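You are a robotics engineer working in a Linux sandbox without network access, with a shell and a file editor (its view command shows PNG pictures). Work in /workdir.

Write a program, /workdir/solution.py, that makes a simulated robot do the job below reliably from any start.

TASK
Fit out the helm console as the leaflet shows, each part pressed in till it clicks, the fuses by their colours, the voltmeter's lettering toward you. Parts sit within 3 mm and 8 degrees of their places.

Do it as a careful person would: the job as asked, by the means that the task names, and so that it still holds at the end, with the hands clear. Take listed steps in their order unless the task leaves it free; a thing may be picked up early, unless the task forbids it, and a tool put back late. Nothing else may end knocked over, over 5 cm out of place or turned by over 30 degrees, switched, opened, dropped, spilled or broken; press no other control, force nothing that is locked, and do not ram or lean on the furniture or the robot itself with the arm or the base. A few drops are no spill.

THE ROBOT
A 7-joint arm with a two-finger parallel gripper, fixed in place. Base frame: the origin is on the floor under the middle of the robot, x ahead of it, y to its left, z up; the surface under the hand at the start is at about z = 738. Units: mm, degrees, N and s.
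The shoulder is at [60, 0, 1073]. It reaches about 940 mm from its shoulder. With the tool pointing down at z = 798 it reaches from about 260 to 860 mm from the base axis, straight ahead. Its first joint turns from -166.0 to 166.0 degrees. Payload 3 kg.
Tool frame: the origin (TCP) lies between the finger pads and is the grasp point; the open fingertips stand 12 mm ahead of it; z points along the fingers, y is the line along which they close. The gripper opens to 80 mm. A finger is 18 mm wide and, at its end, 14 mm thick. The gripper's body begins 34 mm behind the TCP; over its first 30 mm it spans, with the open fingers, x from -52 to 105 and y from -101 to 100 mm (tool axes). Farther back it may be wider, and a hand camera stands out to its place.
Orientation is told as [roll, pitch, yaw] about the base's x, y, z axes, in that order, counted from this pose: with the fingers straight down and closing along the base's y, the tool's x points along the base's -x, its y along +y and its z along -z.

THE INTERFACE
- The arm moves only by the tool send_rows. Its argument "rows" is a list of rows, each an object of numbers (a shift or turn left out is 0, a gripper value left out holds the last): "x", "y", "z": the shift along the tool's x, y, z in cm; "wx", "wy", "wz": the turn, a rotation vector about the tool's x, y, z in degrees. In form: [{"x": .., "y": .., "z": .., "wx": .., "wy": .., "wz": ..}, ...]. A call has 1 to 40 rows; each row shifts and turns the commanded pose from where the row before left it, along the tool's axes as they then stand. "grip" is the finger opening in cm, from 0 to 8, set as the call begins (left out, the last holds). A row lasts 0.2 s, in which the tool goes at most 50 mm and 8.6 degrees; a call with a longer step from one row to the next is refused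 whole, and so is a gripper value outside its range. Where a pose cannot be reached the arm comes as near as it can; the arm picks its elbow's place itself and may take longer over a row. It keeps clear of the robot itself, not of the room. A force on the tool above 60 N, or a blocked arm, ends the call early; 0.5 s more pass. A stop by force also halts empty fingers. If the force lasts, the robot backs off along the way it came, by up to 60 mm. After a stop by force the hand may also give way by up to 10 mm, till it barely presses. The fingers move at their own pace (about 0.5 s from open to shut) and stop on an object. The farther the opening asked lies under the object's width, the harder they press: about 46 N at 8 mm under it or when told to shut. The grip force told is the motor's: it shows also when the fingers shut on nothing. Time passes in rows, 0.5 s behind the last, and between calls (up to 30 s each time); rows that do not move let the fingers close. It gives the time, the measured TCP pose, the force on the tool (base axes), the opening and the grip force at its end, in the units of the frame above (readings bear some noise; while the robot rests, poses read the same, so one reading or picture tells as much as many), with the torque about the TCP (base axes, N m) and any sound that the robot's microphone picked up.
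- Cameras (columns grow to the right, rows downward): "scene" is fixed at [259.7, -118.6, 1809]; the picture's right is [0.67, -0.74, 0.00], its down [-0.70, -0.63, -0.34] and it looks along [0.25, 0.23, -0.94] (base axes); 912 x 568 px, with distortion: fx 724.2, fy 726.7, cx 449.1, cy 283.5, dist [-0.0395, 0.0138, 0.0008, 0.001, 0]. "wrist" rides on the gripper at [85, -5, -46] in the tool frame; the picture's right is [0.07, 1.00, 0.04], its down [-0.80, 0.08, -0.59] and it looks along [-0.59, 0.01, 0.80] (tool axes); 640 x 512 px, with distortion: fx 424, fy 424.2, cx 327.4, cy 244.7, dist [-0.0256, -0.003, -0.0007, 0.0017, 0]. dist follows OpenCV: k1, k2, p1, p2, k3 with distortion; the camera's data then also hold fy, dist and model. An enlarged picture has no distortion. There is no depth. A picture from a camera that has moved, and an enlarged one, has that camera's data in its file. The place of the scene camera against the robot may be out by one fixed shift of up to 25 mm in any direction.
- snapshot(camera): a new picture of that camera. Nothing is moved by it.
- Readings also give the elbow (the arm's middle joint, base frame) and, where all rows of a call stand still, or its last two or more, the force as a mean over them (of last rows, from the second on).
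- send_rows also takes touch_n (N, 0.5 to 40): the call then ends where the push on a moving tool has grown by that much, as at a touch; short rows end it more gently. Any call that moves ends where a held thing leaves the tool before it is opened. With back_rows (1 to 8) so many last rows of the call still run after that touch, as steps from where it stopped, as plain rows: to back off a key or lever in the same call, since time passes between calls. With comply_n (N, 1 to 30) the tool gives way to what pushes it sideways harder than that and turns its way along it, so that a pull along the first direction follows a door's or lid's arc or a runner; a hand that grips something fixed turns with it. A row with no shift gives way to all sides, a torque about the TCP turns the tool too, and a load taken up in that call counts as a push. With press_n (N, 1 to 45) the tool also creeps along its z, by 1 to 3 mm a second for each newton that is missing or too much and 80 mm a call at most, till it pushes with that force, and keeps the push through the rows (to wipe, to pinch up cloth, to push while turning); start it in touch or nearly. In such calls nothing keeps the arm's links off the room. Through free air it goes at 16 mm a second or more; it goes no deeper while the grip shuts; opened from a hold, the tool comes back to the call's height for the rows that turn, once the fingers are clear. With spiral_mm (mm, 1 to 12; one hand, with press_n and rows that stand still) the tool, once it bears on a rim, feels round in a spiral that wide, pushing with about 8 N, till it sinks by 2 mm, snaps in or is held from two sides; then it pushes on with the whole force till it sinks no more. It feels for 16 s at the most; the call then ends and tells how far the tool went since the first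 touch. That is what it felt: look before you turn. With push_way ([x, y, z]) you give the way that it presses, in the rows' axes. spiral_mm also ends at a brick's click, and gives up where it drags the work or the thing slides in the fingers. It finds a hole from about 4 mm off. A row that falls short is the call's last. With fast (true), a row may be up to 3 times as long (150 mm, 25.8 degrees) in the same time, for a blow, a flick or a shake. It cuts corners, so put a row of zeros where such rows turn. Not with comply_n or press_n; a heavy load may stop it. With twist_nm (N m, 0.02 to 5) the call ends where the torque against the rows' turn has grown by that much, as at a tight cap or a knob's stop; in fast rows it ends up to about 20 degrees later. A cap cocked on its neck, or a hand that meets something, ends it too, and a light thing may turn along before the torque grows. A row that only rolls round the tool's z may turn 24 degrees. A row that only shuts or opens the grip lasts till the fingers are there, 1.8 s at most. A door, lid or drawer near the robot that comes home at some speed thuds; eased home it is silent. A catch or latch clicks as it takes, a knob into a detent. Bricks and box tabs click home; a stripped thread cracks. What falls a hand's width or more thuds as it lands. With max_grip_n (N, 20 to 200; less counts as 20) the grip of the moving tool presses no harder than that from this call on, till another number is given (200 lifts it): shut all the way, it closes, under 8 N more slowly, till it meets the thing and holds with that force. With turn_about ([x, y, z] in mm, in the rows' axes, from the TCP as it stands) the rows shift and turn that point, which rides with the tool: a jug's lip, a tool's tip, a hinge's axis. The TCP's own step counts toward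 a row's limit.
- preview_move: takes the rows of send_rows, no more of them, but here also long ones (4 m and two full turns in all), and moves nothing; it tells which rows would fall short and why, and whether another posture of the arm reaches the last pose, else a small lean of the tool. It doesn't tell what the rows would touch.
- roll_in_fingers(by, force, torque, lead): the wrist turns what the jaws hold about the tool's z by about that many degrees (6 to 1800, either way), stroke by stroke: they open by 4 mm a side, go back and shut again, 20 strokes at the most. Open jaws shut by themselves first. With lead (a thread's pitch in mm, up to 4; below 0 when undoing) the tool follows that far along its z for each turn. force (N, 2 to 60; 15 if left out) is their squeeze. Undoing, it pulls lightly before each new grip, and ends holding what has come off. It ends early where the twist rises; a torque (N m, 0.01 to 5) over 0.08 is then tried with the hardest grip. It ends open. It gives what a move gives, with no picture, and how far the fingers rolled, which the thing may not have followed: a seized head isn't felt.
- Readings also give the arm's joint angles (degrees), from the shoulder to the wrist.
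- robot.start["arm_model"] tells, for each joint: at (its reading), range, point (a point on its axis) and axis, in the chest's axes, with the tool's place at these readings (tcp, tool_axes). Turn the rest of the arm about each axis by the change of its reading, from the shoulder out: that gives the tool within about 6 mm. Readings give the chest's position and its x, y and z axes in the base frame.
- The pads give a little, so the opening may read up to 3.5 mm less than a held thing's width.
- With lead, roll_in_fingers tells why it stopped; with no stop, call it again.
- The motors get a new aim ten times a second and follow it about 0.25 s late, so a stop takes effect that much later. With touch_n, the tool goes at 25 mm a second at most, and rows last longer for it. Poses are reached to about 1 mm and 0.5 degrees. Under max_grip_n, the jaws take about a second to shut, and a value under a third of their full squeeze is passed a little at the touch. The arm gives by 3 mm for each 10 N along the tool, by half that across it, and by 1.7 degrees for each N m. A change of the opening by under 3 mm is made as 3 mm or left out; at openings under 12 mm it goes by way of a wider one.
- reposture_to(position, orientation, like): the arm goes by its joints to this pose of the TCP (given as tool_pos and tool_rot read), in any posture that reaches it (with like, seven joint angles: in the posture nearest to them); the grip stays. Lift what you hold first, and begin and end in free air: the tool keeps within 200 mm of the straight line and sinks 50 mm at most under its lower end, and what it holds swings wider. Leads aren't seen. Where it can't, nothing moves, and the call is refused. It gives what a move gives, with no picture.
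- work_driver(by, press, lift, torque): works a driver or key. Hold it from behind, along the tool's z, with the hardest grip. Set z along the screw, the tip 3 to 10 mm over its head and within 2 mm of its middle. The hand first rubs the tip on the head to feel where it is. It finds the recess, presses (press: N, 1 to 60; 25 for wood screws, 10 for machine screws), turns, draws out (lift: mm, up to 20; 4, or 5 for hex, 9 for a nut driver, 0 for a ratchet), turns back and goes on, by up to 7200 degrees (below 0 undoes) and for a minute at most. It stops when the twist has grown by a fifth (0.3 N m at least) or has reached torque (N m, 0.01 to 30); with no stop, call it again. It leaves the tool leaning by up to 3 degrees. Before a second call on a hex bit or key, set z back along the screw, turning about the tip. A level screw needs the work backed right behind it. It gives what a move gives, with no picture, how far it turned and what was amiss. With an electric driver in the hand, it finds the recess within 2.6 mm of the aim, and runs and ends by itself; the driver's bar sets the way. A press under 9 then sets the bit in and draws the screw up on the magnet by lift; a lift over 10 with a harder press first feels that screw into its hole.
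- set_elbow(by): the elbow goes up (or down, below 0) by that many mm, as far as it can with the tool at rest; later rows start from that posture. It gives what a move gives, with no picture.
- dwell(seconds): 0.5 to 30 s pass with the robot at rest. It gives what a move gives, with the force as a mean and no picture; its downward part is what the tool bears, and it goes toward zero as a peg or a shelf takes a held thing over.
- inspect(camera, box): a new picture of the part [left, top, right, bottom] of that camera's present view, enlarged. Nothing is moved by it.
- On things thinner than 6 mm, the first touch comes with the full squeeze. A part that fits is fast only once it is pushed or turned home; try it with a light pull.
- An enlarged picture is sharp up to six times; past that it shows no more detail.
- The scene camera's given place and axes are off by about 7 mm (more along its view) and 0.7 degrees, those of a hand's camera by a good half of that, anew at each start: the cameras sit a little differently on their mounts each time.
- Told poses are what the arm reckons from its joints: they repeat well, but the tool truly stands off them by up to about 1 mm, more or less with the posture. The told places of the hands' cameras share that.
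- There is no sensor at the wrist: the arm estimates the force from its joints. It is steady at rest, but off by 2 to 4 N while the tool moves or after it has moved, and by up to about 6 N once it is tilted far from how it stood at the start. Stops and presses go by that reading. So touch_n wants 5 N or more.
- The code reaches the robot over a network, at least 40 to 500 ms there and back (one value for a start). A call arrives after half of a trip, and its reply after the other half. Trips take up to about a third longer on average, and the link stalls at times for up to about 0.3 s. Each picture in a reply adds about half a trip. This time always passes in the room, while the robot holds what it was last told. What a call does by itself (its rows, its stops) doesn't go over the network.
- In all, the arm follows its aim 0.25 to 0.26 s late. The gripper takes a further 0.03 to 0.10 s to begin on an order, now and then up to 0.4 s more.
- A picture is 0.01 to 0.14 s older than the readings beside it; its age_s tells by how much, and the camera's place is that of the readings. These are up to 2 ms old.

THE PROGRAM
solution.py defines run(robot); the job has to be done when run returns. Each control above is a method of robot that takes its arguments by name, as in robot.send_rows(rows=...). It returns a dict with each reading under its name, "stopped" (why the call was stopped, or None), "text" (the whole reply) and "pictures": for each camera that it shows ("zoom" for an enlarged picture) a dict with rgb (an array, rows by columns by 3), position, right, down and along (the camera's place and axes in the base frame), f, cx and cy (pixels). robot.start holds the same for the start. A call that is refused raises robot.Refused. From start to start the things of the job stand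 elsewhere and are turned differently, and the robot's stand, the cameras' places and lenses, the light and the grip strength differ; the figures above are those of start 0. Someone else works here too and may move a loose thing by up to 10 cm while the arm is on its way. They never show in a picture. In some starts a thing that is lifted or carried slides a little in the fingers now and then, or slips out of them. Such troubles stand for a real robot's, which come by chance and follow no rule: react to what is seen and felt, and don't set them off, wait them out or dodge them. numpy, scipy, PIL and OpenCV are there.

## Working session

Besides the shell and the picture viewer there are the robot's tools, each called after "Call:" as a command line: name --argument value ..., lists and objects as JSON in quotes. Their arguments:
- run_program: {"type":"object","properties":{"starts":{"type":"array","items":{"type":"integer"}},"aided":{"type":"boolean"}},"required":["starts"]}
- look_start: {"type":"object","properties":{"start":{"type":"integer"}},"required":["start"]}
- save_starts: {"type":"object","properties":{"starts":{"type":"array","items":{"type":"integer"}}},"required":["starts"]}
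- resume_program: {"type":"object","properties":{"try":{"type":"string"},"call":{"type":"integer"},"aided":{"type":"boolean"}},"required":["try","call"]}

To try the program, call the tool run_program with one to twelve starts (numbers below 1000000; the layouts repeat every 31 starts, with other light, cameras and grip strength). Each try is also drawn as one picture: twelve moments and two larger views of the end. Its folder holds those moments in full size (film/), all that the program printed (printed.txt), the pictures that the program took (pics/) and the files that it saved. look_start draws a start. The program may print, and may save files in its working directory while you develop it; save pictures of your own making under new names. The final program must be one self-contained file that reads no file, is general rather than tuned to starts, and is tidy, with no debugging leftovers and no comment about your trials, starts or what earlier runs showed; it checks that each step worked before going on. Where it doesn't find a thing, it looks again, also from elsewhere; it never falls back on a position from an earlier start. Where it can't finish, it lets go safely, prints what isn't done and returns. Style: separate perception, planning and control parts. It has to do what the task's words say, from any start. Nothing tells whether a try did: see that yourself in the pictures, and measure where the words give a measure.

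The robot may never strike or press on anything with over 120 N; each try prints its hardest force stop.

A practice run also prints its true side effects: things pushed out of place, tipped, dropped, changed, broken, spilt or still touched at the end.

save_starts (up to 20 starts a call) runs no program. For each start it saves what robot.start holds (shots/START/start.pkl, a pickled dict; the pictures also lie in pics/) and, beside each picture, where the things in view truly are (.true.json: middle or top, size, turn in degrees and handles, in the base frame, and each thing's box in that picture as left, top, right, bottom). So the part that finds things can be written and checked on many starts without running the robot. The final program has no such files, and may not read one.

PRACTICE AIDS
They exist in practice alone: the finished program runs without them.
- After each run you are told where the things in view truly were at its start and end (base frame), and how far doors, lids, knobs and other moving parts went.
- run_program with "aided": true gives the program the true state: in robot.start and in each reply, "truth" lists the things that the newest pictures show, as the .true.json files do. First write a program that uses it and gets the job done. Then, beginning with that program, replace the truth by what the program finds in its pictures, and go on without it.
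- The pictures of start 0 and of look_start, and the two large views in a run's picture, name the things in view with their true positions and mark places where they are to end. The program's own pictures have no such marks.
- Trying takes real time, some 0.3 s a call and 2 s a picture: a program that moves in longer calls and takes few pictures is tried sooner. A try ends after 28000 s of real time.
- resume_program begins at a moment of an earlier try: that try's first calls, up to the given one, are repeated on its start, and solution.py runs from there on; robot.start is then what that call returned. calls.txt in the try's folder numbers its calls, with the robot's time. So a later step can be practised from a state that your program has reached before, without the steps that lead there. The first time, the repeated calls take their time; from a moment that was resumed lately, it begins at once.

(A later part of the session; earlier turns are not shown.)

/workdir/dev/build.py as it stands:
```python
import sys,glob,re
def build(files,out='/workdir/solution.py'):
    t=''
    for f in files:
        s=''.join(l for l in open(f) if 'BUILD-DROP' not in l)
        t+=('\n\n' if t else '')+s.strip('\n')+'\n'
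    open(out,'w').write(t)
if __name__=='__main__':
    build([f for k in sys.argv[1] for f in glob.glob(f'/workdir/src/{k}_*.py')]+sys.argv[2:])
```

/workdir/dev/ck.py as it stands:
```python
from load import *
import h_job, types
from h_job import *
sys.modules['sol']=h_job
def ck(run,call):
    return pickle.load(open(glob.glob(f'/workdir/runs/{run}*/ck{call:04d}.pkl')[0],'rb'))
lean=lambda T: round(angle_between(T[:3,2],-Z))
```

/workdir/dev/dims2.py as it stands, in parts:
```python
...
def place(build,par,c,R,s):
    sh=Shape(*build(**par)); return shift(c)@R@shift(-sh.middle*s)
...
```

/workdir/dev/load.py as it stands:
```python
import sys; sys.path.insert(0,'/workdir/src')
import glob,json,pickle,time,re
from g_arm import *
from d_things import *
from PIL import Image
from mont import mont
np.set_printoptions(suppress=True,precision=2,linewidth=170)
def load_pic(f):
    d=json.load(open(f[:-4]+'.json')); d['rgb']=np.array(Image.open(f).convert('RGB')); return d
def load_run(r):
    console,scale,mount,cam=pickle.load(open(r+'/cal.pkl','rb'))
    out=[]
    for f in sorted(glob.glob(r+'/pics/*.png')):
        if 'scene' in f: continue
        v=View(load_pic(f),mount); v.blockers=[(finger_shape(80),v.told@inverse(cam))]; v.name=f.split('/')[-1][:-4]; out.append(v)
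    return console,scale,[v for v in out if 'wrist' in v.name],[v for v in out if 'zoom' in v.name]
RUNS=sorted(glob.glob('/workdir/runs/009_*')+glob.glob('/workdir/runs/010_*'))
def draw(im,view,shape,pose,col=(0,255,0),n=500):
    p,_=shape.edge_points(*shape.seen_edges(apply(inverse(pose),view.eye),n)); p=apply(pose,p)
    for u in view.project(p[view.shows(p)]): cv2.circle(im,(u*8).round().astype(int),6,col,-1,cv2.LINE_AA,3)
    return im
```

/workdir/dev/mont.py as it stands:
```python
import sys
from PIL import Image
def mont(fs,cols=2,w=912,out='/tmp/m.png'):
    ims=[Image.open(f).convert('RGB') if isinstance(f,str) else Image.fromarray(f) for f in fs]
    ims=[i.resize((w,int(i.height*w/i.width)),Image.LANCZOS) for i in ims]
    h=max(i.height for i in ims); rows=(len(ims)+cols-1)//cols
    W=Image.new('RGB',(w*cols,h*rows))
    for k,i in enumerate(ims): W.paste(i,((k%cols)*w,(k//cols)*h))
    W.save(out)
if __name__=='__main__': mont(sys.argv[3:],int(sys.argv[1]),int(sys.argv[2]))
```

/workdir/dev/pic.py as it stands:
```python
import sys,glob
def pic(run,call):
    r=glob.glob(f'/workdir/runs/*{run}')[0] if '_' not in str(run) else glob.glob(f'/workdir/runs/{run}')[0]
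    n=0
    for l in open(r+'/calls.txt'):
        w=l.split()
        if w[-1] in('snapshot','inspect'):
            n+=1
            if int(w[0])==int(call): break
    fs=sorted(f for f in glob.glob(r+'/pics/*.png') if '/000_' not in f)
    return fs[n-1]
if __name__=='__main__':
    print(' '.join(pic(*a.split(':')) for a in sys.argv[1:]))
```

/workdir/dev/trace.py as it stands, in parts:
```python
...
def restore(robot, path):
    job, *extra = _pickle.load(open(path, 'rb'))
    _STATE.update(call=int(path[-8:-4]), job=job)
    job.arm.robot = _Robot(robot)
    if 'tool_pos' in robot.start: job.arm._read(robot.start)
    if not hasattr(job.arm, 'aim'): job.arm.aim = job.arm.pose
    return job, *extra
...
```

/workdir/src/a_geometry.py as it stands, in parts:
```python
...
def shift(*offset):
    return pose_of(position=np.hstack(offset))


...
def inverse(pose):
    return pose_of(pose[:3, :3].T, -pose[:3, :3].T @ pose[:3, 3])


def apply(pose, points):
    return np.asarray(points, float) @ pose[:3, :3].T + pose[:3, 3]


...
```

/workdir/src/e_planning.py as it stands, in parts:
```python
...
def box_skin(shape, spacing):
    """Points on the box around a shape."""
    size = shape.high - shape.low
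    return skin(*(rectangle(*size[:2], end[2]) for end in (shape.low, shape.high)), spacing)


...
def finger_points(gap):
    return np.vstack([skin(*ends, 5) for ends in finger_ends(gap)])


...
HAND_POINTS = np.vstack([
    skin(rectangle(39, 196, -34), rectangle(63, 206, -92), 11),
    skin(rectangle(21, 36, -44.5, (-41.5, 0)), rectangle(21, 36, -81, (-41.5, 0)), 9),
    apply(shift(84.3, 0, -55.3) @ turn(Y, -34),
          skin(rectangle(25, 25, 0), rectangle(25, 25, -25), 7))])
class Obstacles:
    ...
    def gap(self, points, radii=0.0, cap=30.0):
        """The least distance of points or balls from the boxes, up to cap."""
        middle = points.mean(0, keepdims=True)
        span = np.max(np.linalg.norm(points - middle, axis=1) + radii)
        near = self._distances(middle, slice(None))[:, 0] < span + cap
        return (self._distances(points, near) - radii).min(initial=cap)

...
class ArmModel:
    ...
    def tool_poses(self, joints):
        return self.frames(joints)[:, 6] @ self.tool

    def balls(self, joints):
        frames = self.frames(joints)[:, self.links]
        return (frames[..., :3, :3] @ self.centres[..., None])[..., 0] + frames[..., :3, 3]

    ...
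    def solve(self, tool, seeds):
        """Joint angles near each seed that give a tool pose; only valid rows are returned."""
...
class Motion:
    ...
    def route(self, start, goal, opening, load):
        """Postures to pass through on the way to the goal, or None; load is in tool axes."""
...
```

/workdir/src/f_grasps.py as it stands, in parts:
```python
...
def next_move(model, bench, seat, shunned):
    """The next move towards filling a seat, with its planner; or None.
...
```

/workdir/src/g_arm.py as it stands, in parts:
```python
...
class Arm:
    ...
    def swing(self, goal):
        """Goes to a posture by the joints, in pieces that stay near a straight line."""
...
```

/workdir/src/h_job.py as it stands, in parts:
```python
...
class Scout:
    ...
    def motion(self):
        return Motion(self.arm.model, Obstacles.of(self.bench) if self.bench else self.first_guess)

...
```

```bash
cd /workdir; dev/lg 023_start155 50 250 | grep -v " send\| repo\|ADD\|BEGIN\|END" ; echo; dev/lg 023_start155 750 790 | grep -v "ADD\|BEGIN\|END" | head -24
```

```text
[51] SCAN [50. 166. -37.9] (400, (0, 0))
[57] SCAN [338. 166. -37.9] (400, (0, 0))
[60] CONFIRM fuse card True [0.4 1. -0. -0. 0. -0.]
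[62] SCAN [338. -120. -37.9] (400, (0, 0))
[64] PLAN green fuse [163.8 -36.4 -35.6] up [-1. -0. 0.] (False, 'w', 18, 'lean', 3, 3, 'cost', ([2.2, 0. , 1.1, 12.2]), 'proud', 0.0) 2.9 s
[68] CONFIRM fuse True [-0.4 -0. -0. 0. 0. 0.3]
[72] CONFIRM fuse False [0. 0. 0. 0. 0. 0.]
[73] SETBACK the part has moved
[73] SCAN [163.8 -36.8 -35.6] ()
[76] PLAN green fuse [163.7 -36.1 -35.6] up [-1. -0. 0.] (False, 'w', 18, 'lean', 3, 3, 'cost', ([2.2, 0. , 1.1, 12.2]), 'proud', 0.0) 2.0 s
[80] CONFIRM fuse True [0.1 -0.6 0. -0. -0. -0.5]
[84] CONFIRM fuse False [0. 0. 0. 0. 0. 0.]
[85] SETBACK the part has moved
[85] SCAN [164.3 -36. -35.6] ()
[88] PLAN green fuse [163.7 -36. -35.6] up [-1. -0. 0.] (False, 'w', 18, 'lean', 3, 3, 'cost', ([2.2, 3. , 1.1, 15.2]), 'proud', 0.0) 2.9 s
[92] CONFIRM fuse True [-0.9 -0.1 -0. 0. 0. -0.1]
[96] CONFIRM fuse False [0. 0. 0. 0. 0. 0.]
[97] SETBACK the part has moved
[97] SCAN [163.8 -36.9 -35.6] ()
[100] PLAN green fuse [163.7 -36. -35.6] up [-1. -0. 0.] (False, 'w', 18, 'lean', 3, 3, 'cost', ([2.2, 3. , 1.1, 15.2]), 'proud', 0.0) 2.1 s
[104] CONFIRM fuse True [0.3 -0.7 0. -0. 0. -0.5]
[108] CONFIRM fuse False [0. 0. 0. 0. 0. 0.]
[109] SETBACK the part has moved
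[109] SCAN [164.5 -35.8 -35.6] ()
[112] PLAN green fuse [163.9 -35.8 -35.6] up [-1. -0. 0.] ('drag', 0, ([-60.3, -79.8, -0.1])) 5.3 s
[116] CONFIRM fuse True [-0.1 -0.7 0. -0. -0. -0.]
[119] CONFIRM fuse False [0. 0. 0. 0. 0. 0.]
[120] SETBACK the part has moved
[120] SCAN [164.6 -35.9 -35.6] ()
[123] PLAN green fuse [163.6 -36.1 -35.6] up [-1. -0. 0.] ('drag', 0, ([-60.3, -79.8, -0.1])) 5.0 s
[127] CONFIRM fuse True [-0.3 -0.1 0. 0. 0. -0.2]
[130] CONFIRM fuse True [0.2 0.1 0. 0. 0. -1.3]
[135] SCAN [238.9 -100.1 -33.] ()
[138] PLAN green fuse [242.1 -104.6 -35.5] up [-1. -0. 0.] (False, 'w', 18, 'lean', 0, 0, 'cost', ([0. , 0. , 0.9, 9.3]), 'proud', 0.0) 1.9 s
[142] CONFIRM cover False [0. 0. 0. 0. 0. 0.]
[143] CONFIRM fuse True [-0. 0.1 0. 0. -0. -0.1]
[147] CONFIRM fuse True [0.1 -0.1 0. 0. -0. 0.]
[150] INHAND [0.4 0.3 -0.2 0.1 -0.6 -0.1] origin [-0.4 0.2 0.1] 0.99
[155] INHAND [0.4 -0.2 0.3 0.1 0.1 -0.1] origin [0.2 0.4 -0.3] 0.87
[159] PLAN green fuse [289. -130. -35.7] up [-1. 0. 0.] (True, 'w', 18, 'lean', 52, 35, 'cost', ([3.7, 0.5, 2.6, 6.8]), 'proud', 2.8) 0.6 s
[164] CONFIRM fuse True [-0.3 -0.7 -0. -0. 0. 0.9]
[164] SETBACK there is no room for the hand
[164] SCAN [289.7 -130.3 -35.7] ()
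[170] PLAN green fuse [288.6 -130.3 -35.5] up [-1. 0. 0.] (False, 'w', 18, 'lean', 0, 0, 'cost', ([0. , 0. , 0. , 9.1]), 'proud', 0.0) 1.6 s
[174] CONFIRM fuse True [-0.2 -0.1 0. -0. 0. 0.]
[178] CONFIRM fuse True [0.7 0.3 0. 0. 0. 0.2]
[181] INHAND [0.3 0.2 -0.1 -0.2 0.2 0.1] origin [-0.4 -0. 0.1] 0.95
[186] INHAND [0.5 -0.2 0. 0. -0.1 0.1] origin [-0.4 -0.4 -0.] 0.94
[190] PLAN green fuse [289. -130. -35.7] up [-1. 0. 0.] (True, 'w', 18, 'lean', 52, 35, 'cost', ([3.7, 1.3, 2.6, 7.6]), 'proud', 2.8) 0.4 s
[194] CONFIRM fuse True [1. -0.3 -0. -0. 0. 0.4]
[198] CONFIRM fuse True [-0.3 -0.4 -0. -0. 0. -0.2]
[201] INHAND [-0.2 0.2 -0.1 -0.2 -0.4 -0.] origin [-0.1 -0.3 -0.2] 0.95
[203] SETBACK the robot refused a move: it found no way there; nothing moved
[206] INHAND [1.2 -0.1 -1. 0.1 1.1 -0.] origin [0.1 0.2 1.7] 0.99
[210] PLAN green fuse [289. -130. -35.7] up [-1. 0. 0.] (True, 'w', 18, 'lean', 52, 35, 'cost', ([3.7, 1.3, 2.8, 7.8]), 'proud', 2.8) 0.6 s
[214] CONFIRM fuse True [-0.3 0.3 -0. -0. 0. 0.5]
[218] CONFIRM fuse True [-0.3 -0. -0. -0. 0. -0.2]
[221] INHAND [-0. 0.1 -0.1 0. -0.2 -0.1] origin [-0.1 -0.1 0.] 0.95
[223] SETBACK the robot refused a move: it found no way there; nothing moved
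[226] INHAND [-0.2 0.1 -0.3 0. -1.3 -0.1] origin [-0.6 -0.3 -0.2] 0.93
[230] PLAN green fuse [289. -130. -35.7] up [-1. 0. 0.] (True, 'w', 18, 'lean', 52, 35, 'cost', ([3.7, 1.3, 2.8, 7.8]), 'proud', 2.8) 0.6 s
[234] CONFIRM fuse True [0.6 0.8 -0. -0. 0. 1.1]
[238] CONFIRM fuse True [-0.1 -0.2 -0. -0. 0. -0.4]
[241] INHAND [0. 0.2 0. -0.5 -0.2 0.2] origin [0.1 -0.3 -0.1] 0.95
[246] CONSOLE [0.2 -0.1 0.1]
[247] INHAND [0.4 0. -0.7 -0.1 0.1 0.] origin [-0. -0.8 0.3] 0.88
[247] HOME [598.2 120.8 799.6] green fuse lean 36 proud 2.8 entry 6.2

[750] send [548.9 76.8 865.2] F [1.2 -0.3 -0.9] gap 26.3 
[750] SEAT red boot True
[750] PLAN black boot [-352. -25.6 -28.7] up [0. 0. 1.] (True, 'w', 20, 'lean', 0, 0, 'cost', ([0., 0., 0., 0.]), 'proud', 0.0) 0.4 s
[751] send {'grip': 3.19} [549. 76.8 865.1] F [1.3 -0.2 -0.8] gap 32.2 
[752] repo [495.5 476.6 818.5] F [0.4 -0.6 -0.5] gap 32.2 
[754] CONFIRM boot True [0.8 0.3 -0. 0. -0. 0.1]
[755] send {'grip': 3.19} [495.6 476.3 818.5] F [0.4 -0.6 -0.5] gap 32.2 
[756] send {'touch_n': 8} [496.1 476.4 779.2] F [0. -1.5 -1.5] gap 32.2 
[757] send {'touch_n': 7} [496.3 476.5 753.8] F [2.2 0.3 1.5] gap 32.2 
[758] CONFIRM boot True [0.6 0.4 0. 0. -0. 0.1]
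[759] send {'grip': 0.0} [496.3 476.6 754.1] F [2.3 0.3 1.5] gap 15.0 
[760] INHAND [-0.2 -0.1 -0.4 0. -0.2 -0.] origin [0.3 -0. 0.4] 0.73
[761] send [496.7 476.9 763.7] F [2.8 1.2 -1.8] gap 14.6 
[762] send [496.4 476.6 818.3] F [1.3 2.6 -1.5] gap 14.6 
[763] repo [547.1 23.7 857.2] F [0.3 -0.8 -1.4] gap 14.6 
[764] CONSOLE [0.5 -0.1 0.4]
[765] INHAND [0.9 0.1 1.8 -0. -22.7 0.] origin [-5.2 1. -0.4] 0.78
[766] repo [547.9 23.8 858.7] F [-0.1 2.2 -2.] gap 14.6 
[767] CONSOLE [0.5 0.1 0.3]
[768] INHAND [-0.2 0.1 -0.1 -0. -0.4 -0.] origin [0.2 0.2 -0.] 0.77
[768] HOME [548.6 24.3 798.8] black boot lean 23 proud 0.0 entry 14.2
[769] send {'touch_n': 9} [548.8 24.2 821.1] F [0.8 1.5 -0.4] gap 18.5 
[770] send {'touch_n': 7} [549.3 24.6 812.9] F [0.5 2.1 -0.8] gap 18.9 @ 9: touch 
[771] send [549.2 24.7 813.] F [1.4 2.1 3.8] gap 18.9 
```

```bash
cd /workdir; python3 dev/mont.py 4 450 $(python3 dev/pic.py 023_start155:72 023_start155:84 023_start155:119 023_start155:142) runs/023_start155/dbg_0760* runs/023_start155/dbg_0765* $(python3 dev/pic.py 023_start155:760 023_start155:765); dev/lg 023_start155 200 204;  dev/lg 023_start155 242 245; grep -h "refused" -B2 runs/023_start156/log.txt | cut -c1-120
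```

```text
[200] send {'grip': 0.0} [415.4 -172.9 752.5] F [5.1 -2. -1.6] gap 17.0 
[201] INHAND [-0.2 0.2 -0.1 -0.2 -0.4 -0.] origin [-0.1 -0.3 -0.2] 0.95
[202] send [415.7 -173. 762.4] F [4.3 -1.4 -1.9] gap 17.0 
[203] send [388.6 -182.7 810.6] F [4.4 -2. -3.2] gap 17.0 
[203] END take None
[203] BEGIN insert
[203] SETBACK the robot refused a move: it found no way there; nothing moved
[203] BEGIN set_down
[204] repo [387.3 -182.4 811.7] F [4.1 -1.6 -3.3] gap 17.0 
[242] send [415.5 -171.7 762.5] F [4.1 -3.8 -5.2] gap 17.0 
[243] send [388.6 -182.1 811.1] F [3.6 -1.9 -2.6] gap 17.0 
[243] END take None
[243] BEGIN insert
[244] repo [597.8 119.8 905.5] F [1.8 -2.8 -0.3] gap 17.0 
[245] repo [598.3 119.8 860.3] F [0.4 -1.3 -0.7] gap 17.0 
[424] BEGIN insert
[425]     repo  [ 796.5 -380.9  983.9] F [ 1.7 -0.3 -2.1] gap 36.4  
[425] SETBACK the robot refused a move: it found no way there; nothing moved
--
[503] END take None
[503] BEGIN insert
[503] SETBACK the robot refused a move: it found no way there; nothing moved
--
[522] END take None
[522] BEGIN insert
[522] SETBACK the robot refused a move: it found no way there; nothing moved
--
[541] BEGIN insert
[542]     repo  [599.5 210.4 975.2] F [-0.2 -1.5 -2.9] gap 29.1  
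[542] SETBACK the robot refused a move: it found no way there; nothing moved
--
[573] END take None
[573] BEGIN insert
[573] SETBACK the robot refused a move: it found no way there; nothing moved
--
[591] BEGIN insert
[592]     repo  [600.2 213.3 975.4] F [ 0.6 -0.6 -2.1] gap 29.1  
[592] SETBACK the robot refused a move: it found no way there; nothing moved
```

View /tmp/m.png

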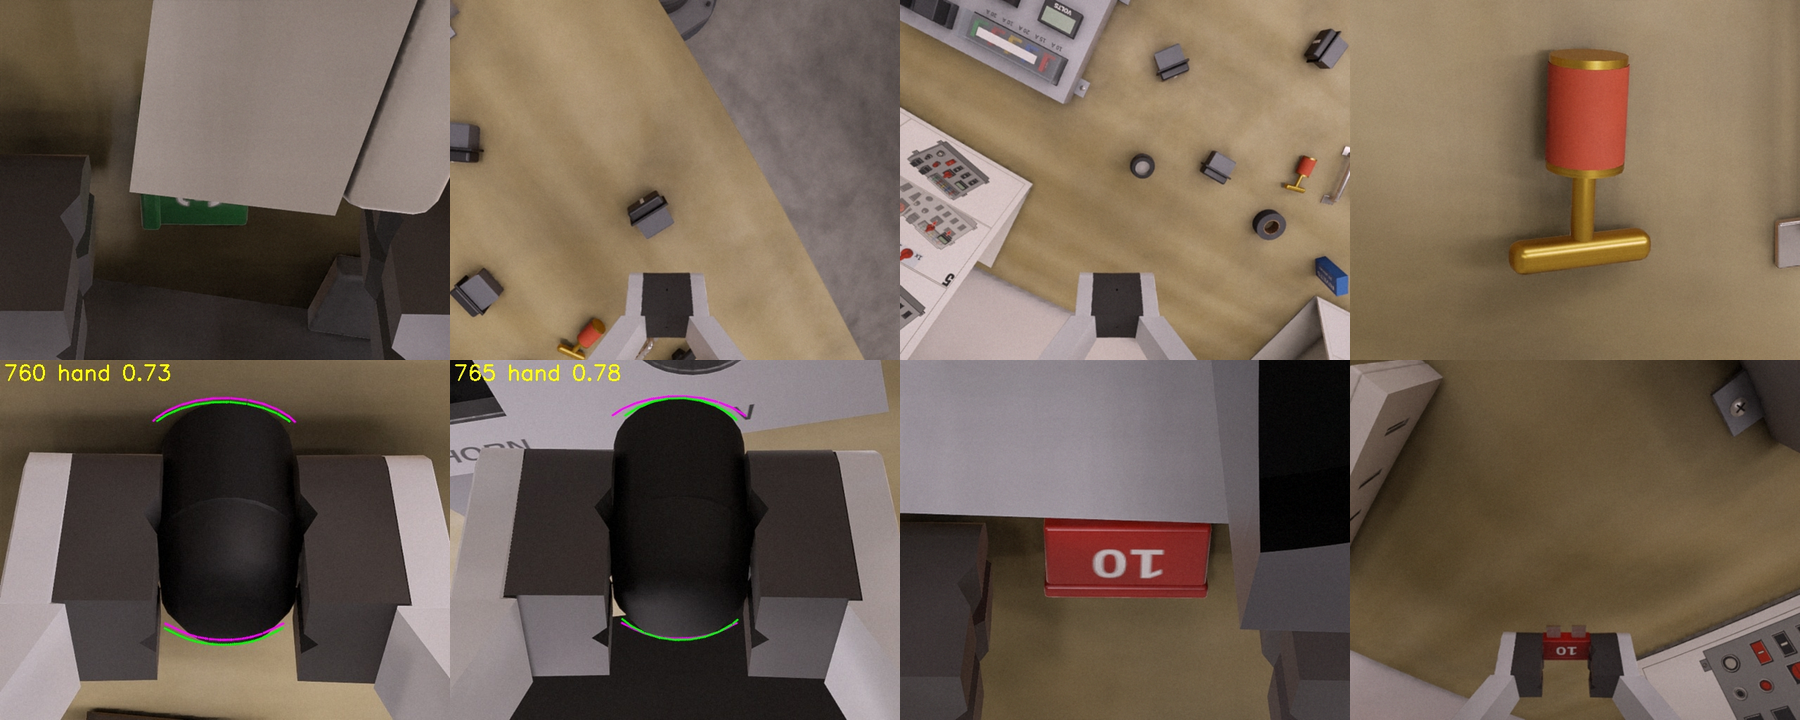

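```bash
cd /workdir/dev; ls ../runs/023_start155/pics | head -5; ls ../runs/023_start155/pics | wc -l; ls ../runs/023_start155/pics | tail -3;  ls ../runs/023_start156/*.pkl | tr '\n' ' ' | sed 's/..\/runs\/023_start156\///g'; grep -n -i "refus" ../runs/023_start156/calls.txt | head -3; cat > t42.py <<'E'
from ck import *
def legstat(mo,a,b,op,load):
    m=mo.model; Q=np.linspace(a,b,41); P=m.tool_poses(Q); p=P[:,:3,3]
    hand=np.vstack([HAND_POINTS,finger_points(round(op)),load])
    hg=min(mo.obstacles.gap(apply(T,hand),cap=99) for T in P); ag=min(mo.obstacles.gap(m.balls(q)[0],m.radii,cap=99) for q in Q)
    return f"{a.round()} -> {b.round()} hand {hg:.0f} arm {ag:.0f} bulge {np.linalg.norm(p-np.linspace(p[0],p[-1],41),axis=1).max():.0f} sink {min(p[0,2],p[-1,2])-p[:,2].min():.0f} lean {[lean(T) for T in P[::8]]} to {p[-1].round()}"
for run,calls in (('023_start155',(190,210,230)),('023_start156',[int(f[-8:-4]) for f in sorted(glob.glob('../runs/023_start156/ck*')) if 400<int(f[-8:-4])<620])):
  for c in calls:
    job=ck(run,c)[0]; b=job.bench; seat=next(s for s in b.seats if not s.done)
    if job.arm.held:
        h=job.arm.held; b.loose.append(replace(h,pose=job.origin.pose,score=2))
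    r=next_move(job.arm.model,b,seat,job.shunned)
    if not r or isinstance(r[0],Drag): continue
    mv,P=r; load=apply(inverse(mv.grasp.tool),box_skin(P.thing.shape,15)); q=mv.pick.posture
    print(c,seat)
    for g in P.motion.route(q,mv.place.posture,mv.grasp.width,load):
        print('   ',legstat(P.motion,q,g,mv.grasp.width,load)); q=g
E
python3 t42.py | sed 's/\. */ /g; s/  */ /g'
```

```text
000_scene.json
000_scene.png
000_wrist.json
000_wrist.png
003_wrist.json
672
997_wrist.png
999_wrist.json
999_wrist.png
ck0069.pkl ck0089.pkl ck0138.pkl ck0147.pkl ck0203.pkl ck0212.pkl ck0261.pkl ck0281.pkl ck0332.pkl ck0390.pkl ck0406.pkl ck0410.pkl ck0425.pkl ck0471.pkl ck0491.pkl ck0503.pkl ck0522.pkl ck0542.pkl ck0558.pkl ck0573.pkl ck0592.pkl ck0624.pkl ck0644.pkl ck0669.pkl ck0702.pkl ck0730.pkl ck0751.pkl ck0775.pkl ck0795.pkl ck0820.pkl ck0839.pkl ck0876.pkl ck0891.pkl ck0911.pkl ck0931.pkl ck0953.pkl 190 green fuse
 [-45 11 2 158 109 47 13 ] -> [ -0 16 5 125 48 49 -124 ] hand 30 arm 56 bulge 43 sink 0 lean [52, 52, 50, 47, 42, 35] to [598 120 905 ]
 [ -0 16 5 125 48 49 -124 ] -> [ 0 22 5 125 51 45 -129 ] hand 54 arm 99 bulge 1 sink 0 lean [35, 35, 35, 35, 35, 35] to [598 120 860 ]Traceback (most recent call last):
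  File "/workdir/dev/t42.py", line 9, in <module>
    job=ck(run,c)[0]; b=job.bench; seat=next(s for s in b.seats if not s.done)
        ~~^^^^^^^
  File "/workdir/dev/ck.py", line 6, in ck
    return pickle.load(open(glob.glob(f'/workdir/runs/{run}*/ck{call:04d}.pkl')[0],'rb'))
                            ~~~~~~~~~~~~~~~~~~~~~~~~~~~~~~~~~~~~~~~~~~~~~~~~~~~^^^
IndexError: list index out of range
```

```bash
cd /workdir/dev; cat > pic.py <<'E'
import sys,glob
def pic(run,call):
    r=glob.glob(f'/workdir/runs/*{run}')[-1]
    return glob.glob(f'{r}/pics/{int(call):03d}_*.png')[0]
if __name__=='__main__':
    print(' '.join(pic(a.split(':')[0],c) for a in sys.argv[1:] for c in a.split(':')[1].split(',')))
E
sed -i 's/(190,210,230)/(203,223)/' t42.py; python3 t42.py | sed 's/\. */ /g; s/  */ /g'; sed -n '200,210p' ../runs/023_start155/calls.txt; python3 -c "
from ck import *
print(np.array(ck('023_start155',223)[0].arm.model.refused).round()); print(np.array(ck('023_start156',624)[0].arm.model.refused).round())
for c in (425,503,522,542,573,592): print(ck('023_start156',c)[0].arm.joints.round())"
```

```text
203 green fuse
 [-45 11 2 158 109 47 13 ] -> [ -20 18 25 126 41 45 -120 ] hand 27 arm 56 bulge 36 sink 0 lean [52, 52, 50, 46, 41, 35] to [598 120 905 ]
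 [ -20 18 25 126 41 45 -120 ] -> [ -19 24 25 126 42 40 -123 ] hand 54 arm 99 bulge 1 sink 0 lean [35, 35, 35, 35, 35, 35] to [598 120 860 ]
223 green fuse
 [-45 11 2 158 109 47 13 ] -> [ 24 18 -20 124 55 53 -128 ] hand 28 arm 56 bulge 48 sink 0 lean [52, 52, 51, 47, 42, 35] to [598 120 905 ]
 [ 24 18 -20 124 55 53 -128 ] -> [ 24 23 -20 124 60 52 -134 ] hand 54 arm 99 bulge 1 sink 0 lean [35, 35, 35, 35, 35, 35] to [598 120 860 ]
406 clear cover
 [ -24 62 -2 62 -29 39 -114 ] -> [ -23 49 -2 63 -24 50 -121 ] hand 15 arm 38 bulge 4 sink 0 lean [28, 28, 28, 28, 28, 28] to [ 798 -381 985 ]
 [ -23 49 -2 63 -24 50 -121 ] -> [-12 31 1 106 36 52 60 ] hand 26 arm 91 bulge 26 sink 0 lean [28, 16, 7, 9, 19, 28] to [686 -54 875 ]
410 clear cover
 [ -24 62 -2 62 -29 39 -114 ] -> [ -23 49 -2 63 -24 50 -121 ] hand 15 arm 38 bulge 4 sink 0 lean [28, 28, 28, 28, 28, 28] to [ 797 -381 985 ]
 [ -23 49 -2 63 -24 50 -121 ] -> [-12 31 1 106 36 52 60 ] hand 26 arm 91 bulge 26 sink 0 lean [28, 16, 7, 9, 19, 28] to [686 -54 875 ]
425 clear cover
 [ -24 62 -2 62 -29 39 -114 ] -> [ -23 49 -2 63 -24 50 -121 ] hand 15 arm 38 bulge 4 sink 0 lean [28, 28, 28, 28, 28, 28] to [ 797 -381 985 ]
 [ -23 49 -2 63 -24 50 -121 ] -> [ 3 31 -2 106 -34 52 -60 ] hand 27 arm 97 bulge 36 sink 0 lean [28, 26, 25, 25, 26, 28] to [686 -51 875 ]
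471 black relay
 [ 22 44 1 91 -1 45 -31 ] -> [ 29 28 -5 120 5 33 100 ] hand 40 arm 99 bulge 5 sink 0 lean [0, 0, 0, 0, 0, 0] to [596 231 828 ]
491 black relay
 [ 15 29 2 119 47 38 58 ] -> [ -34 34 5 86 51 94 -127 ] hand 32 arm 78 bulge 56 sink 0 lean [28, 35, 43, 50, 56, 62] to [ 675 -168 1026 ]
 [ -34 34 5 86 51 94 -127 ] -> [ -34 47 5 86 51 86 -137 ] hand 25 arm 99 bulge 5 sink 0 lean [62, 62, 62, 62, 62, 62] to [ 675 -168 876 ]
503 black relay
 [ 15 29 2 119 47 38 58 ] -> [ -36 28 5 103 51 88 -137 ] hand 19 arm 70 bulge 39 sink 0 lean [28, 35, 41, 48, 55, 62] to [ 614 -151 966 ]
 [ -36 28 5 103 51 88 -137 ] -> [ -34 47 5 86 51 86 -137 ] hand 25 arm 99 bulge 4 sink 0 lean [62, 62, 62, 62, 62, 62] to [ 675 -168 876 ]
522 black relay
 [ 15 29 2 119 47 38 58 ] -> [ 14 12 1 120 36 52 71 ] hand 54 arm 99 bulge 7 sink 0 lean [28, 28, 29, 29, 28, 28] to [600 212 975 ]
 [ 14 12 1 120 36 52 71 ] -> [ -34 47 5 86 51 86 -137 ] hand 21 arm 99 bulge 40 sink 0 lean [28, 33, 40, 47, 54, 62] to [ 675 -168 876 ]
542 black relay
 [ 7 29 6 118 56 47 -132 ] -> [ 6 19 6 120 51 53 -124 ] hand 44 arm 99 bulge 2 sink 0 lean [40, 40, 40, 40, 40, 40] to [601 205 924 ]
 [ 6 19 6 120 51 53 -124 ] -> [-29 42 1 90 45 78 45 ] hand 32 arm 96 bulge 41 sink 0 lean [40, 42, 44, 46, 48, 50] to [ 674 -178 877 ]
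558 black relay
 [ 16 35 -1 106 1 39 -169 ] -> [ 18 31 -1 114 1 35 -153 ] hand 46 arm 99 bulge 1 sink 0 lean [0, 0, 0, 0, 0, 0] to [640 182 828 ]
573 black relay
 [ 15 29 2 119 47 39 58 ] -> [ 14 12 1 120 36 52 71 ] hand 54 arm 99 bulge 7 sink 0 lean [28, 28, 29, 29, 28, 28] to [600 212 975 ]
 [ 14 12 1 120 36 52 71 ] -> [ -49 50 26 87 37 78 -130 ] hand 19 arm 99 bulge 44 sink 0 lean [28, 32, 38, 45, 53, 62] to [ 675 -168 876 ]
592 black relay
 [ 15 29 2 119 47 39 58 ] -> [ -16 35 -20 85 62 102 -131 ] hand 29 arm 75 bulge 52 sink 0 lean [28, 35, 43, 50, 56, 62] to [ 675 -167 1026 ]
 [ -16 35 -20 85 62 102 -131 ] -> [ -16 49 -19 85 65 95 -142 ] hand 25 arm 99 bulge 5 sink 0 lean [62, 62, 62, 62, 62, 62] to [ 675 -168 876 ]
200 296.9 s send_rows
201 297.2 s inspect
202 298.4 s send_rows
203 299.9 s send_rows
204 301.2 s reposture_to
205 301.4 s snapshot
206 301.9 s inspect
207 305.1 s send_rows
208 307.5 s send_rows
209 308.8 s send_rows
210 310.4 s send_rows
[[  -0.   16.    5.  125.   48.   49. -124.]
 [ -20.   18.   25.  126.   41.   45. -120.]]
[[ -12.   31.    1.  106.   36.   52.   60.]
 [ -34.   34.    5.   86.   51.   94. -127.]
 [ -36.   28.    5.  103.   51.   88. -137.]
 [ -34.   47.    5.   86.   51.   86. -137.]
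 [ -51.   36.   26.   87.   41.   88. -122.]
 [ -49.   50.   26.   87.   37.   78. -130.]]
[ -24.   49.    0.   64.  -26.   50. -120.]
[ 15.  29.   2. 119.  46.  39.  58.]
[ 15.  28.   2. 119.  47.  38.  58.]
[ 15.  12.  -0. 120.  37.  52.  71.]
[ 16.  28.   1. 119.  47.  39.  58.]
[ 16.  12.  -1. 119.  37.  52.  71.]
```

```bash
cd /workdir; cat > /tmp/exp.py <<'E'
def run(robot):
    job, = restore(robot, '/workdir/runs/023_start155/ck0203.pkl')
    arm=job.arm; q0=arm.joints.copy(); g=arm.model.refused[0].copy(); mo=job.scout.motion()
    def go(q,tag):
        try: arm.swing(q); print(tag,'ok',arm.joints.round()); return True
        except Setback as e: print(tag,'NO'); return False
    def home():
        if np.abs(arm.joints-q0).max()>3 and not go(q0,' back'):
            for q in np.linspace(arm.joints,q0,5)[1:]: go(q,'  backpiece')
    go(g,'direct'); home(); go(g,'direct'); home()
    for h in (30,100):
        go(mo.model.solve(shift(0,0,h)@mo.model.tool_poses(g)[0],g)[0],f'higher{h}'); home()
    for n in (2,4):
        for q in np.linspace(q0,g,n+1)[1:]: go(q,f'piece{n}')
        home()
    q=g.copy(); q[6]=-60; go(q,'j7-60'); go(g,'then'); home()
E
python3 dev/build.py abcdefgh dev/trace.py /tmp/exp.py
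```

```text
(no output)
```

Call:
resume_program --try "023_start155" --call 203

```text
start 155: the program ran to its end; ended at 342 s after 27 calls; force stops 0; side effects: hp fuse4 is still touched; picture: runs/024_start155/film.png
truly, at the start (base frame, mm): lamp rocker middle [387.0, 518.0, 749.0], turned 90.0 degrees; lamp rocker middle [510.0, 354.0, 749.0], turned -127.0 degrees; lamp rocker middle [591.0, 491.0, 749.0], turned -177.0 degrees; horn rocker middle [411.0, 105.0, 749.0], turned 39.0 degrees; voltmeter middle [383.0, 330.0, 751.0], turned 85.0 degrees; power outlet barrel middle [644.0, 395.0, 756.0], turned 62.0 degrees; main switch grip middle [706.0, 418.0, 753.0], turned 139.0 degrees; cube relay middle [394.0, 424.0, 751.0], turned -128.0 degrees; cube relay middle [470.0, 553.0, 751.0], turned 25.0 degrees; terminal boot middle [351.0, 109.0, 747.0], turned 36.0 degrees; terminal boot middle [496.0, 476.0, 747.0], turned 157.0 degrees; blade fuse middle [641.0, -160.0, 740.0], turned 179.0 degrees; blade fuse middle [640.0, -47.0, 740.0], turned 64.0 degrees; blade fuse middle [717.0, -207.0, 740.0], turned -55.0 degrees; blade fuse middle [594.0, -57.0, 740.0], turned 96.0 degrees; blade fuse middle [511.0, -40.0, 740.0], turned -167.0 degrees
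truly, at the end (base frame, mm): lamp rocker middle [387.0, 518.0, 749.0], turned 90.0 degrees; lamp rocker middle [510.0, 354.0, 749.0], turned -127.0 degrees; lamp rocker middle [591.0, 491.0, 749.0], turned -177.0 degrees; horn rocker middle [411.0, 105.0, 749.0], turned 39.0 degrees; voltmeter middle [383.0, 330.0, 751.0], turned 85.0 degrees; power outlet barrel middle [644.0, 395.0, 756.0], turned 62.0 degrees; main switch grip middle [706.0, 418.0, 753.0], turned 139.0 degrees; cube relay middle [394.0, 424.0, 751.0], turned -128.0 degrees; cube relay middle [470.0, 553.0, 751.0], turned 25.0 degrees; terminal boot middle [351.0, 109.0, 747.0], turned 36.0 degrees; terminal boot middle [496.0, 476.0, 747.0], turned 157.0 degrees; blade fuse middle [641.0, -160.0, 740.0], turned 179.0 degrees; blade fuse middle [640.0, -47.0, 740.0], turned 64.0 degrees; blade fuse middle [717.0, -207.0, 740.0], turned -55.0 degrees; blade fuse middle [594.0, -57.0, 740.0], turned 96.0 degrees; blade fuse middle [398.0, -179.0, 798.0], turned 15.0 degrees
direct NO
direct NO
higher30 NO
higher100 NO
piece2 ok [-25.  14.   6. 142.  78.  48. -55.]
piece2 ok [  -1.   16.    6.  125.   48.   48. -124.]
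 back NO
  backpiece ok [-11.  15.   4. 134.  63.  48. -90.]
  backpiece ok [-22.  14.   3. 142.  78.  48. -56.]
  backpiece ok [-32.  12.   1. 150.  93.  48. -21.]
  backpiece ok [-43.  11.   0. 158. 108.  48.  13.]
piece4 ok [-35.  13.   4. 150.  93.  48. -21.]
piece4 ok [-23.  14.   4. 142.  78.  48. -56.]
piece4 ok [-13.  15.   6. 133.  62.  48. -89.]
piece4 ok [  -1.   16.    6.  126.   48.   48. -124.]
 back NO
  backpiece ok [-11.  15.   5. 134.  63.  48. -90.]
  backpiece ok [-22.  14.   4. 142.  78.  48. -56.]
  backpiece ok [-33.  13.   2. 150.  93.  48. -21.]
  backpiece ok [-44.  11.   1. 158. 108.  48.  13.]
j7-60 ok [ -1.  16.   6. 125.  48.  48. -60.]
then ok [  -1.   16.    6.  125.   48.   49. -124.]
 back NO
  backpiece ok [-12.  15.   5. 133.  63.  49. -90.]
  backpiece ok [-22.  14.   3. 142.  78.  48. -55.]
  backpiece ok [-32.  13.   1. 150.  93.  48. -22.]
  backpiece ok [-43.  11.  -0. 158. 108.  48.  14.]
```

```bash
cd /workdir; grep -h "CONFIRM.*False\|SETBACK" runs/023_start156/log.txt | grep -v refused | cut -c1-100; grep -h "CONFIRM.*False" runs/023_start155/log.txt | cut -c1-40| tail -n +6; dev/lg 023_start155 141 170 | grep ADD;  python3 dev/mont.py 4 450 $(python3 dev/pic.py 023_start155:141,142,84,119 023_start156:$(grep -h "CONFIRM.*False" runs/023_start156/log.txt | sed 's/\].*//; s/\[//' | head -8| paste -sd,))
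```

```text
[146] CONFIRM fuse False [0. 0. 0. 0. 0. 0.]
[147] SETBACK the part has moved
[212] SETBACK the part has moved
[410] SETBACK the part is not as it was seen
[558] SETBACK the part has moved
[142] CONFIRM cover False [0. 0. 0. 0. 0
[886] CONFIRM boot False [0. 0. 0. 0. 0.
[954] CONFIRM boot False [0. 0. 0. 0. 0.
[142] ADD None None [151.1 -155.5 -15.2] 0.0 [97.5 38.6 90.]
[157] ADD green fuse [289. -130. -35.7] 1.5 [-1. 0. 0.]
[163] ADD None None [141.1 -157.1 -15.2] 0.0 [107. 48. 90.]
[169] ADD green fuse [288.6 -130.3 -35.5] 1.83 [-1. 0. 0.]
[170] ADD clear cover [165.1 -175.5 -24.5] 1.62 [0. -0. 1.]Traceback (most recent call last):
  File "/workdir/dev/pic.py", line 6, in <module>
    print(' '.join(pic(a.split(':')[0],c) for a in sys.argv[1:] for c in a.split(':')[1].split(',')))
          ~~~~~~~~^^^^^^^^^^^^^^^^^^^^^^^^^^^^^^^^^^^^^^^^^^^^^^^^^^^^^^^^^^^^^^^^^^^^^^^^^^^^^^^^^^
  File "/workdir/dev/pic.py", line 6, in <genexpr>
    print(' '.join(pic(a.split(':')[0],c) for a in sys.argv[1:] for c in a.split(':')[1].split(',')))
                   ~~~^^^^^^^^^^^^^^^^^^^
  File "/workdir/dev/pic.py", line 4, in pic
    return glob.glob(f'{r}/pics/{int(call):03d}_*.png')[0]
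           ~~~~~~~~~~~~~~~~~~~~~~~~~~~~~~~~~~~~~~~~~~~~^^^
IndexError: list index out of range
Traceback (most recent call last):
  File "/workdir/dev/mont.py", line 10, in <module>
    if __name__=='__main__': mont(sys.argv[3:],int(sys.argv[1]),int(sys.argv[2]))
                             ~~~~^^^^^^^^^^^^^^^^^^^^^^^^^^^^^^^^^^^^^^^^^^^^^^^^
  File "/workdir/dev/mont.py", line 6, in mont
    h=max(i.height for i in ims); rows=(len(ims)+cols-1)//cols
ValueError: max() iterable argument is empty
```

View /tmp/m.png

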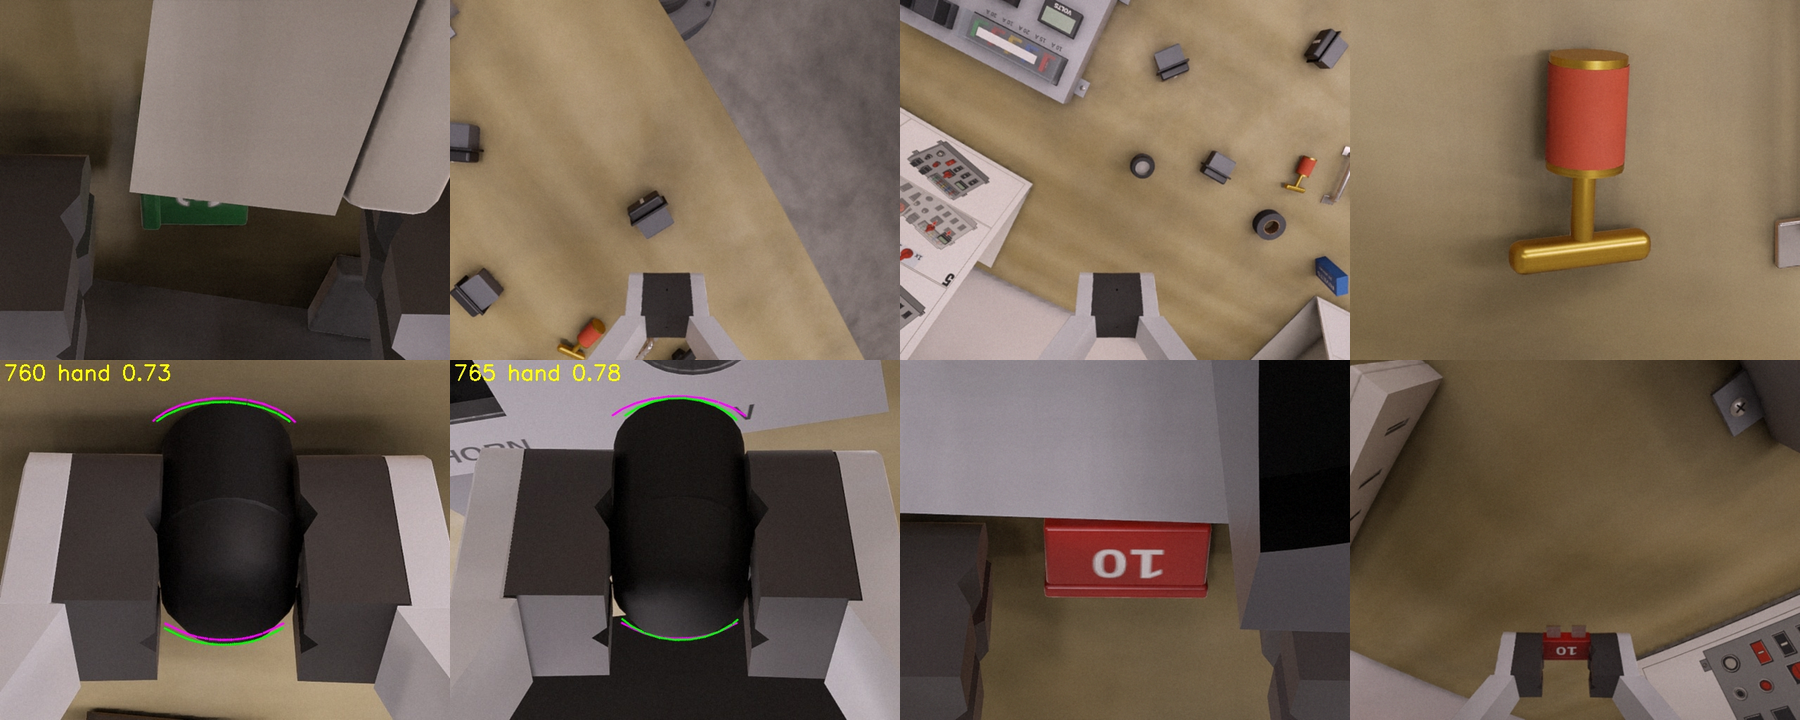

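```bash
cd /workdir; ls runs/023_start155/pics | grep png | sort -n | sed -n '40,62p' | tr '\n' ' '; grep -E "snapshot|inspect" runs/023_start155/calls.txt | sed -n '38,60p' | awk '{printf $1" "}'; echo; ls runs/023_start155/pics | grep png | sort -n | tail -2; tail -2 runs/023_start155/calls.txt; dev/lg 023_start156 203 216 | grep -v "repo\|send"; dev/lg 023_start156 390 411| grep -v "repo"; dev/lg 023_start156 550 562 | grep -v "repo\|send"
```

```text
063_zoom.png 064_zoom.png 065_zoom.png 066_zoom.png 068_wrist.png 069_zoom.png 070_zoom.png 072_zoom.png 074_wrist.png 078_wrist.png 079_zoom.png 084_zoom.png 089_wrist.png 090_zoom.png 094_wrist.png 095_zoom.png 100_zoom.png 103_wrist.png 104_zoom.png 108_wrist.png 109_zoom.png 114_zoom.png 118_wrist.png 54 55 56 57 59 60 61 62 64 67 68 72 75 76 79 80 84 87 88 91 92 96 99 
1095_wrist.png
1097_wrist.png
1030 1603.9 s reposture_to
1031 1604.1 s snapshot
[203] END press None
[203] SEAT red fuse True
[203] PLAN yellow fuse [340.9 -171.7 -39.4] up [-1. -0. 0.] (True, 'w', 19, 'lean', 28, 59, 'cost', ([2.8, 0.3, 3.7, 6.7]), 'proud', 2.5) 1.3 s
[203] BEGIN take
[207] CONFIRM fuse True [-1. 0.2 0. 0. 0. 0.3]
[211] CONFIRM fuse True [4. 0.5 0. -0. -0. -0.2]
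[212] SETBACK the part has moved
[212] SCAN [340. -168.7 -39.4] ()
[215] ADD yellow fuse [340.9 -171.9 -39.4] 1.81 [-1. 0. 0.]
[215] PLAN yellow fuse [340.9 -171.9 -39.4] up [-1. 0. 0.] (True, 'w', 19, 'lean', 52, 35, 'cost', ([3.2, 0.7, 2.5, 6.5]), 'proud', 3.0) 1.1 s
[215] BEGIN take
[390] send [690.5 -2.5 883.4] F [0.5 -2. -3.] gap 41.8 
[390] END press None
[390] SEAT red fuse True
[390] PLAN clear cover [258.3 235.7 -27.2] up [-0. 0. 1.] ('drag', 30, ([-24.7, -17. , 0.])) 13.3 s
[390] BEGIN drag
[391] send {'grip': 0.0} [690.7 -2.7 883.6] F [-0.1 -2.4 -2.5] gap 0.0 
[395] CONFIRM cover True [0.4 0.3 0. -0. -0. 0.3]
[396] send {'touch_n': 8} [822.8 -378. 824.8] F [0.4 0. -2.2] gap 0.0 
[397] send {'touch_n': 7} [829.1 -380.2 801.5] F [1.5 0.7 -2.5] gap 0.0 
[398] CONFIRM cover True [0.4 0.2 0. -0. 0. -0.4]
[399] send {'touch_n': 6} [829.5 -380.7 789.7] F [0.7 0. -2.2] gap 0.0 @ 13: touch 
[400] send [828.8 -380.5 789.5] F [0.3 0.8 5.1] gap 0.0 
[401] send {'touch_n': 20} [805.8 -395.6 789.4] F [2.8 2.8 6.8] gap 0.0 
[402] send [805.1 -398.2 794.8] F [1.2 1.3 -1.1] gap 0.0 
[403] send [789.5 -392.5 857.8] F [-0.1 -0.7 -1.] gap 0.0 
[403] SCAN [277.6 214.1 -21.8] ()
[406] ADD clear cover [277.7 214.2 -27.2] 1.42 [-0. 0. 1.]
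[406] END drag None
[406] PLAN clear cover [277.7 214.2 -27.2] up [-0. 0. 1.] (True, 'w', 36, 'lean', 28, 28, 'cost', ([0.8, 0.4, 0.8, 2.]), 'proud', 0.0) 0.3 s
[406] BEGIN take
[407] send {'grip': 4.81} [727.8 -385.6 934.2] F [-1.5 -0.5 -2.5] gap 48.1 
[410] ADD clear cover [277.7 214.1 -27.2] 1.99 [-0. -0. 1.]
[410] SETBACK the part is not as it was seen
[410] SCAN [277.7 214.2 -27.2] ()
[553] CONFIRM relay True [0.4 1.3 0. -0. 0. -0.1]
[557] CONFIRM relay True [3. -1.7 0. -0. -0. -6.7]
[558] SETBACK the part has moved
[558] SCAN [-333.7 -50.5 -27.2] ()
[561] ADD black relay [-334.2 -52.5 -27.1] 1.89 [1. -0. -0.]
[561] PLAN black relay [-273.9 36.6 -27.1] up [1. 0. -0.] (False, 'w', 37, 'lean', 0, 0, 'cost', ([0.7, 0. , 0. , 6.2]), 'proud', 0.0) 2.9 s
[561] PLAN black relay [-334.2 -52.5 -27.1] up [1. -0. -0.] (True, 'w', 29, 'lean', 28, 62, 'cost', ([0.8, 0.1, 2.8, 3.7]), 'proud', 0.0) 1.8 s
[561] BEGIN take
```

```bash
cd /workdir; cat > dev/pic.py <<'E'
import sys,glob,os
def pic(run,call):
    r=sorted(glob.glob(f'/workdir/runs/*{run}'))[-1]
    n=0
    for l in open(r+'/calls.txt'):
        w=l.split()
        if w[-1] in('snapshot','inspect'):
            n+=1
            if int(w[0])>=int(call): break
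    fs=sorted((f for f in glob.glob(r+'/pics/*.png') if '/000_' not in f),key=lambda f:int(os.path.basename(f).split('_')[0]))
    return fs[n-1]
if __name__=='__main__':
    print(' '.join(pic(a.split(':')[0],c) for a in sys.argv[1:] for c in a.split(':')[1].split(',')))
E
python3 dev/mont.py 4 420 $(python3 dev/pic.py 023_start155:141,142,84,119 023_start156:146,211,557,553)
```

```text
(no output)
```

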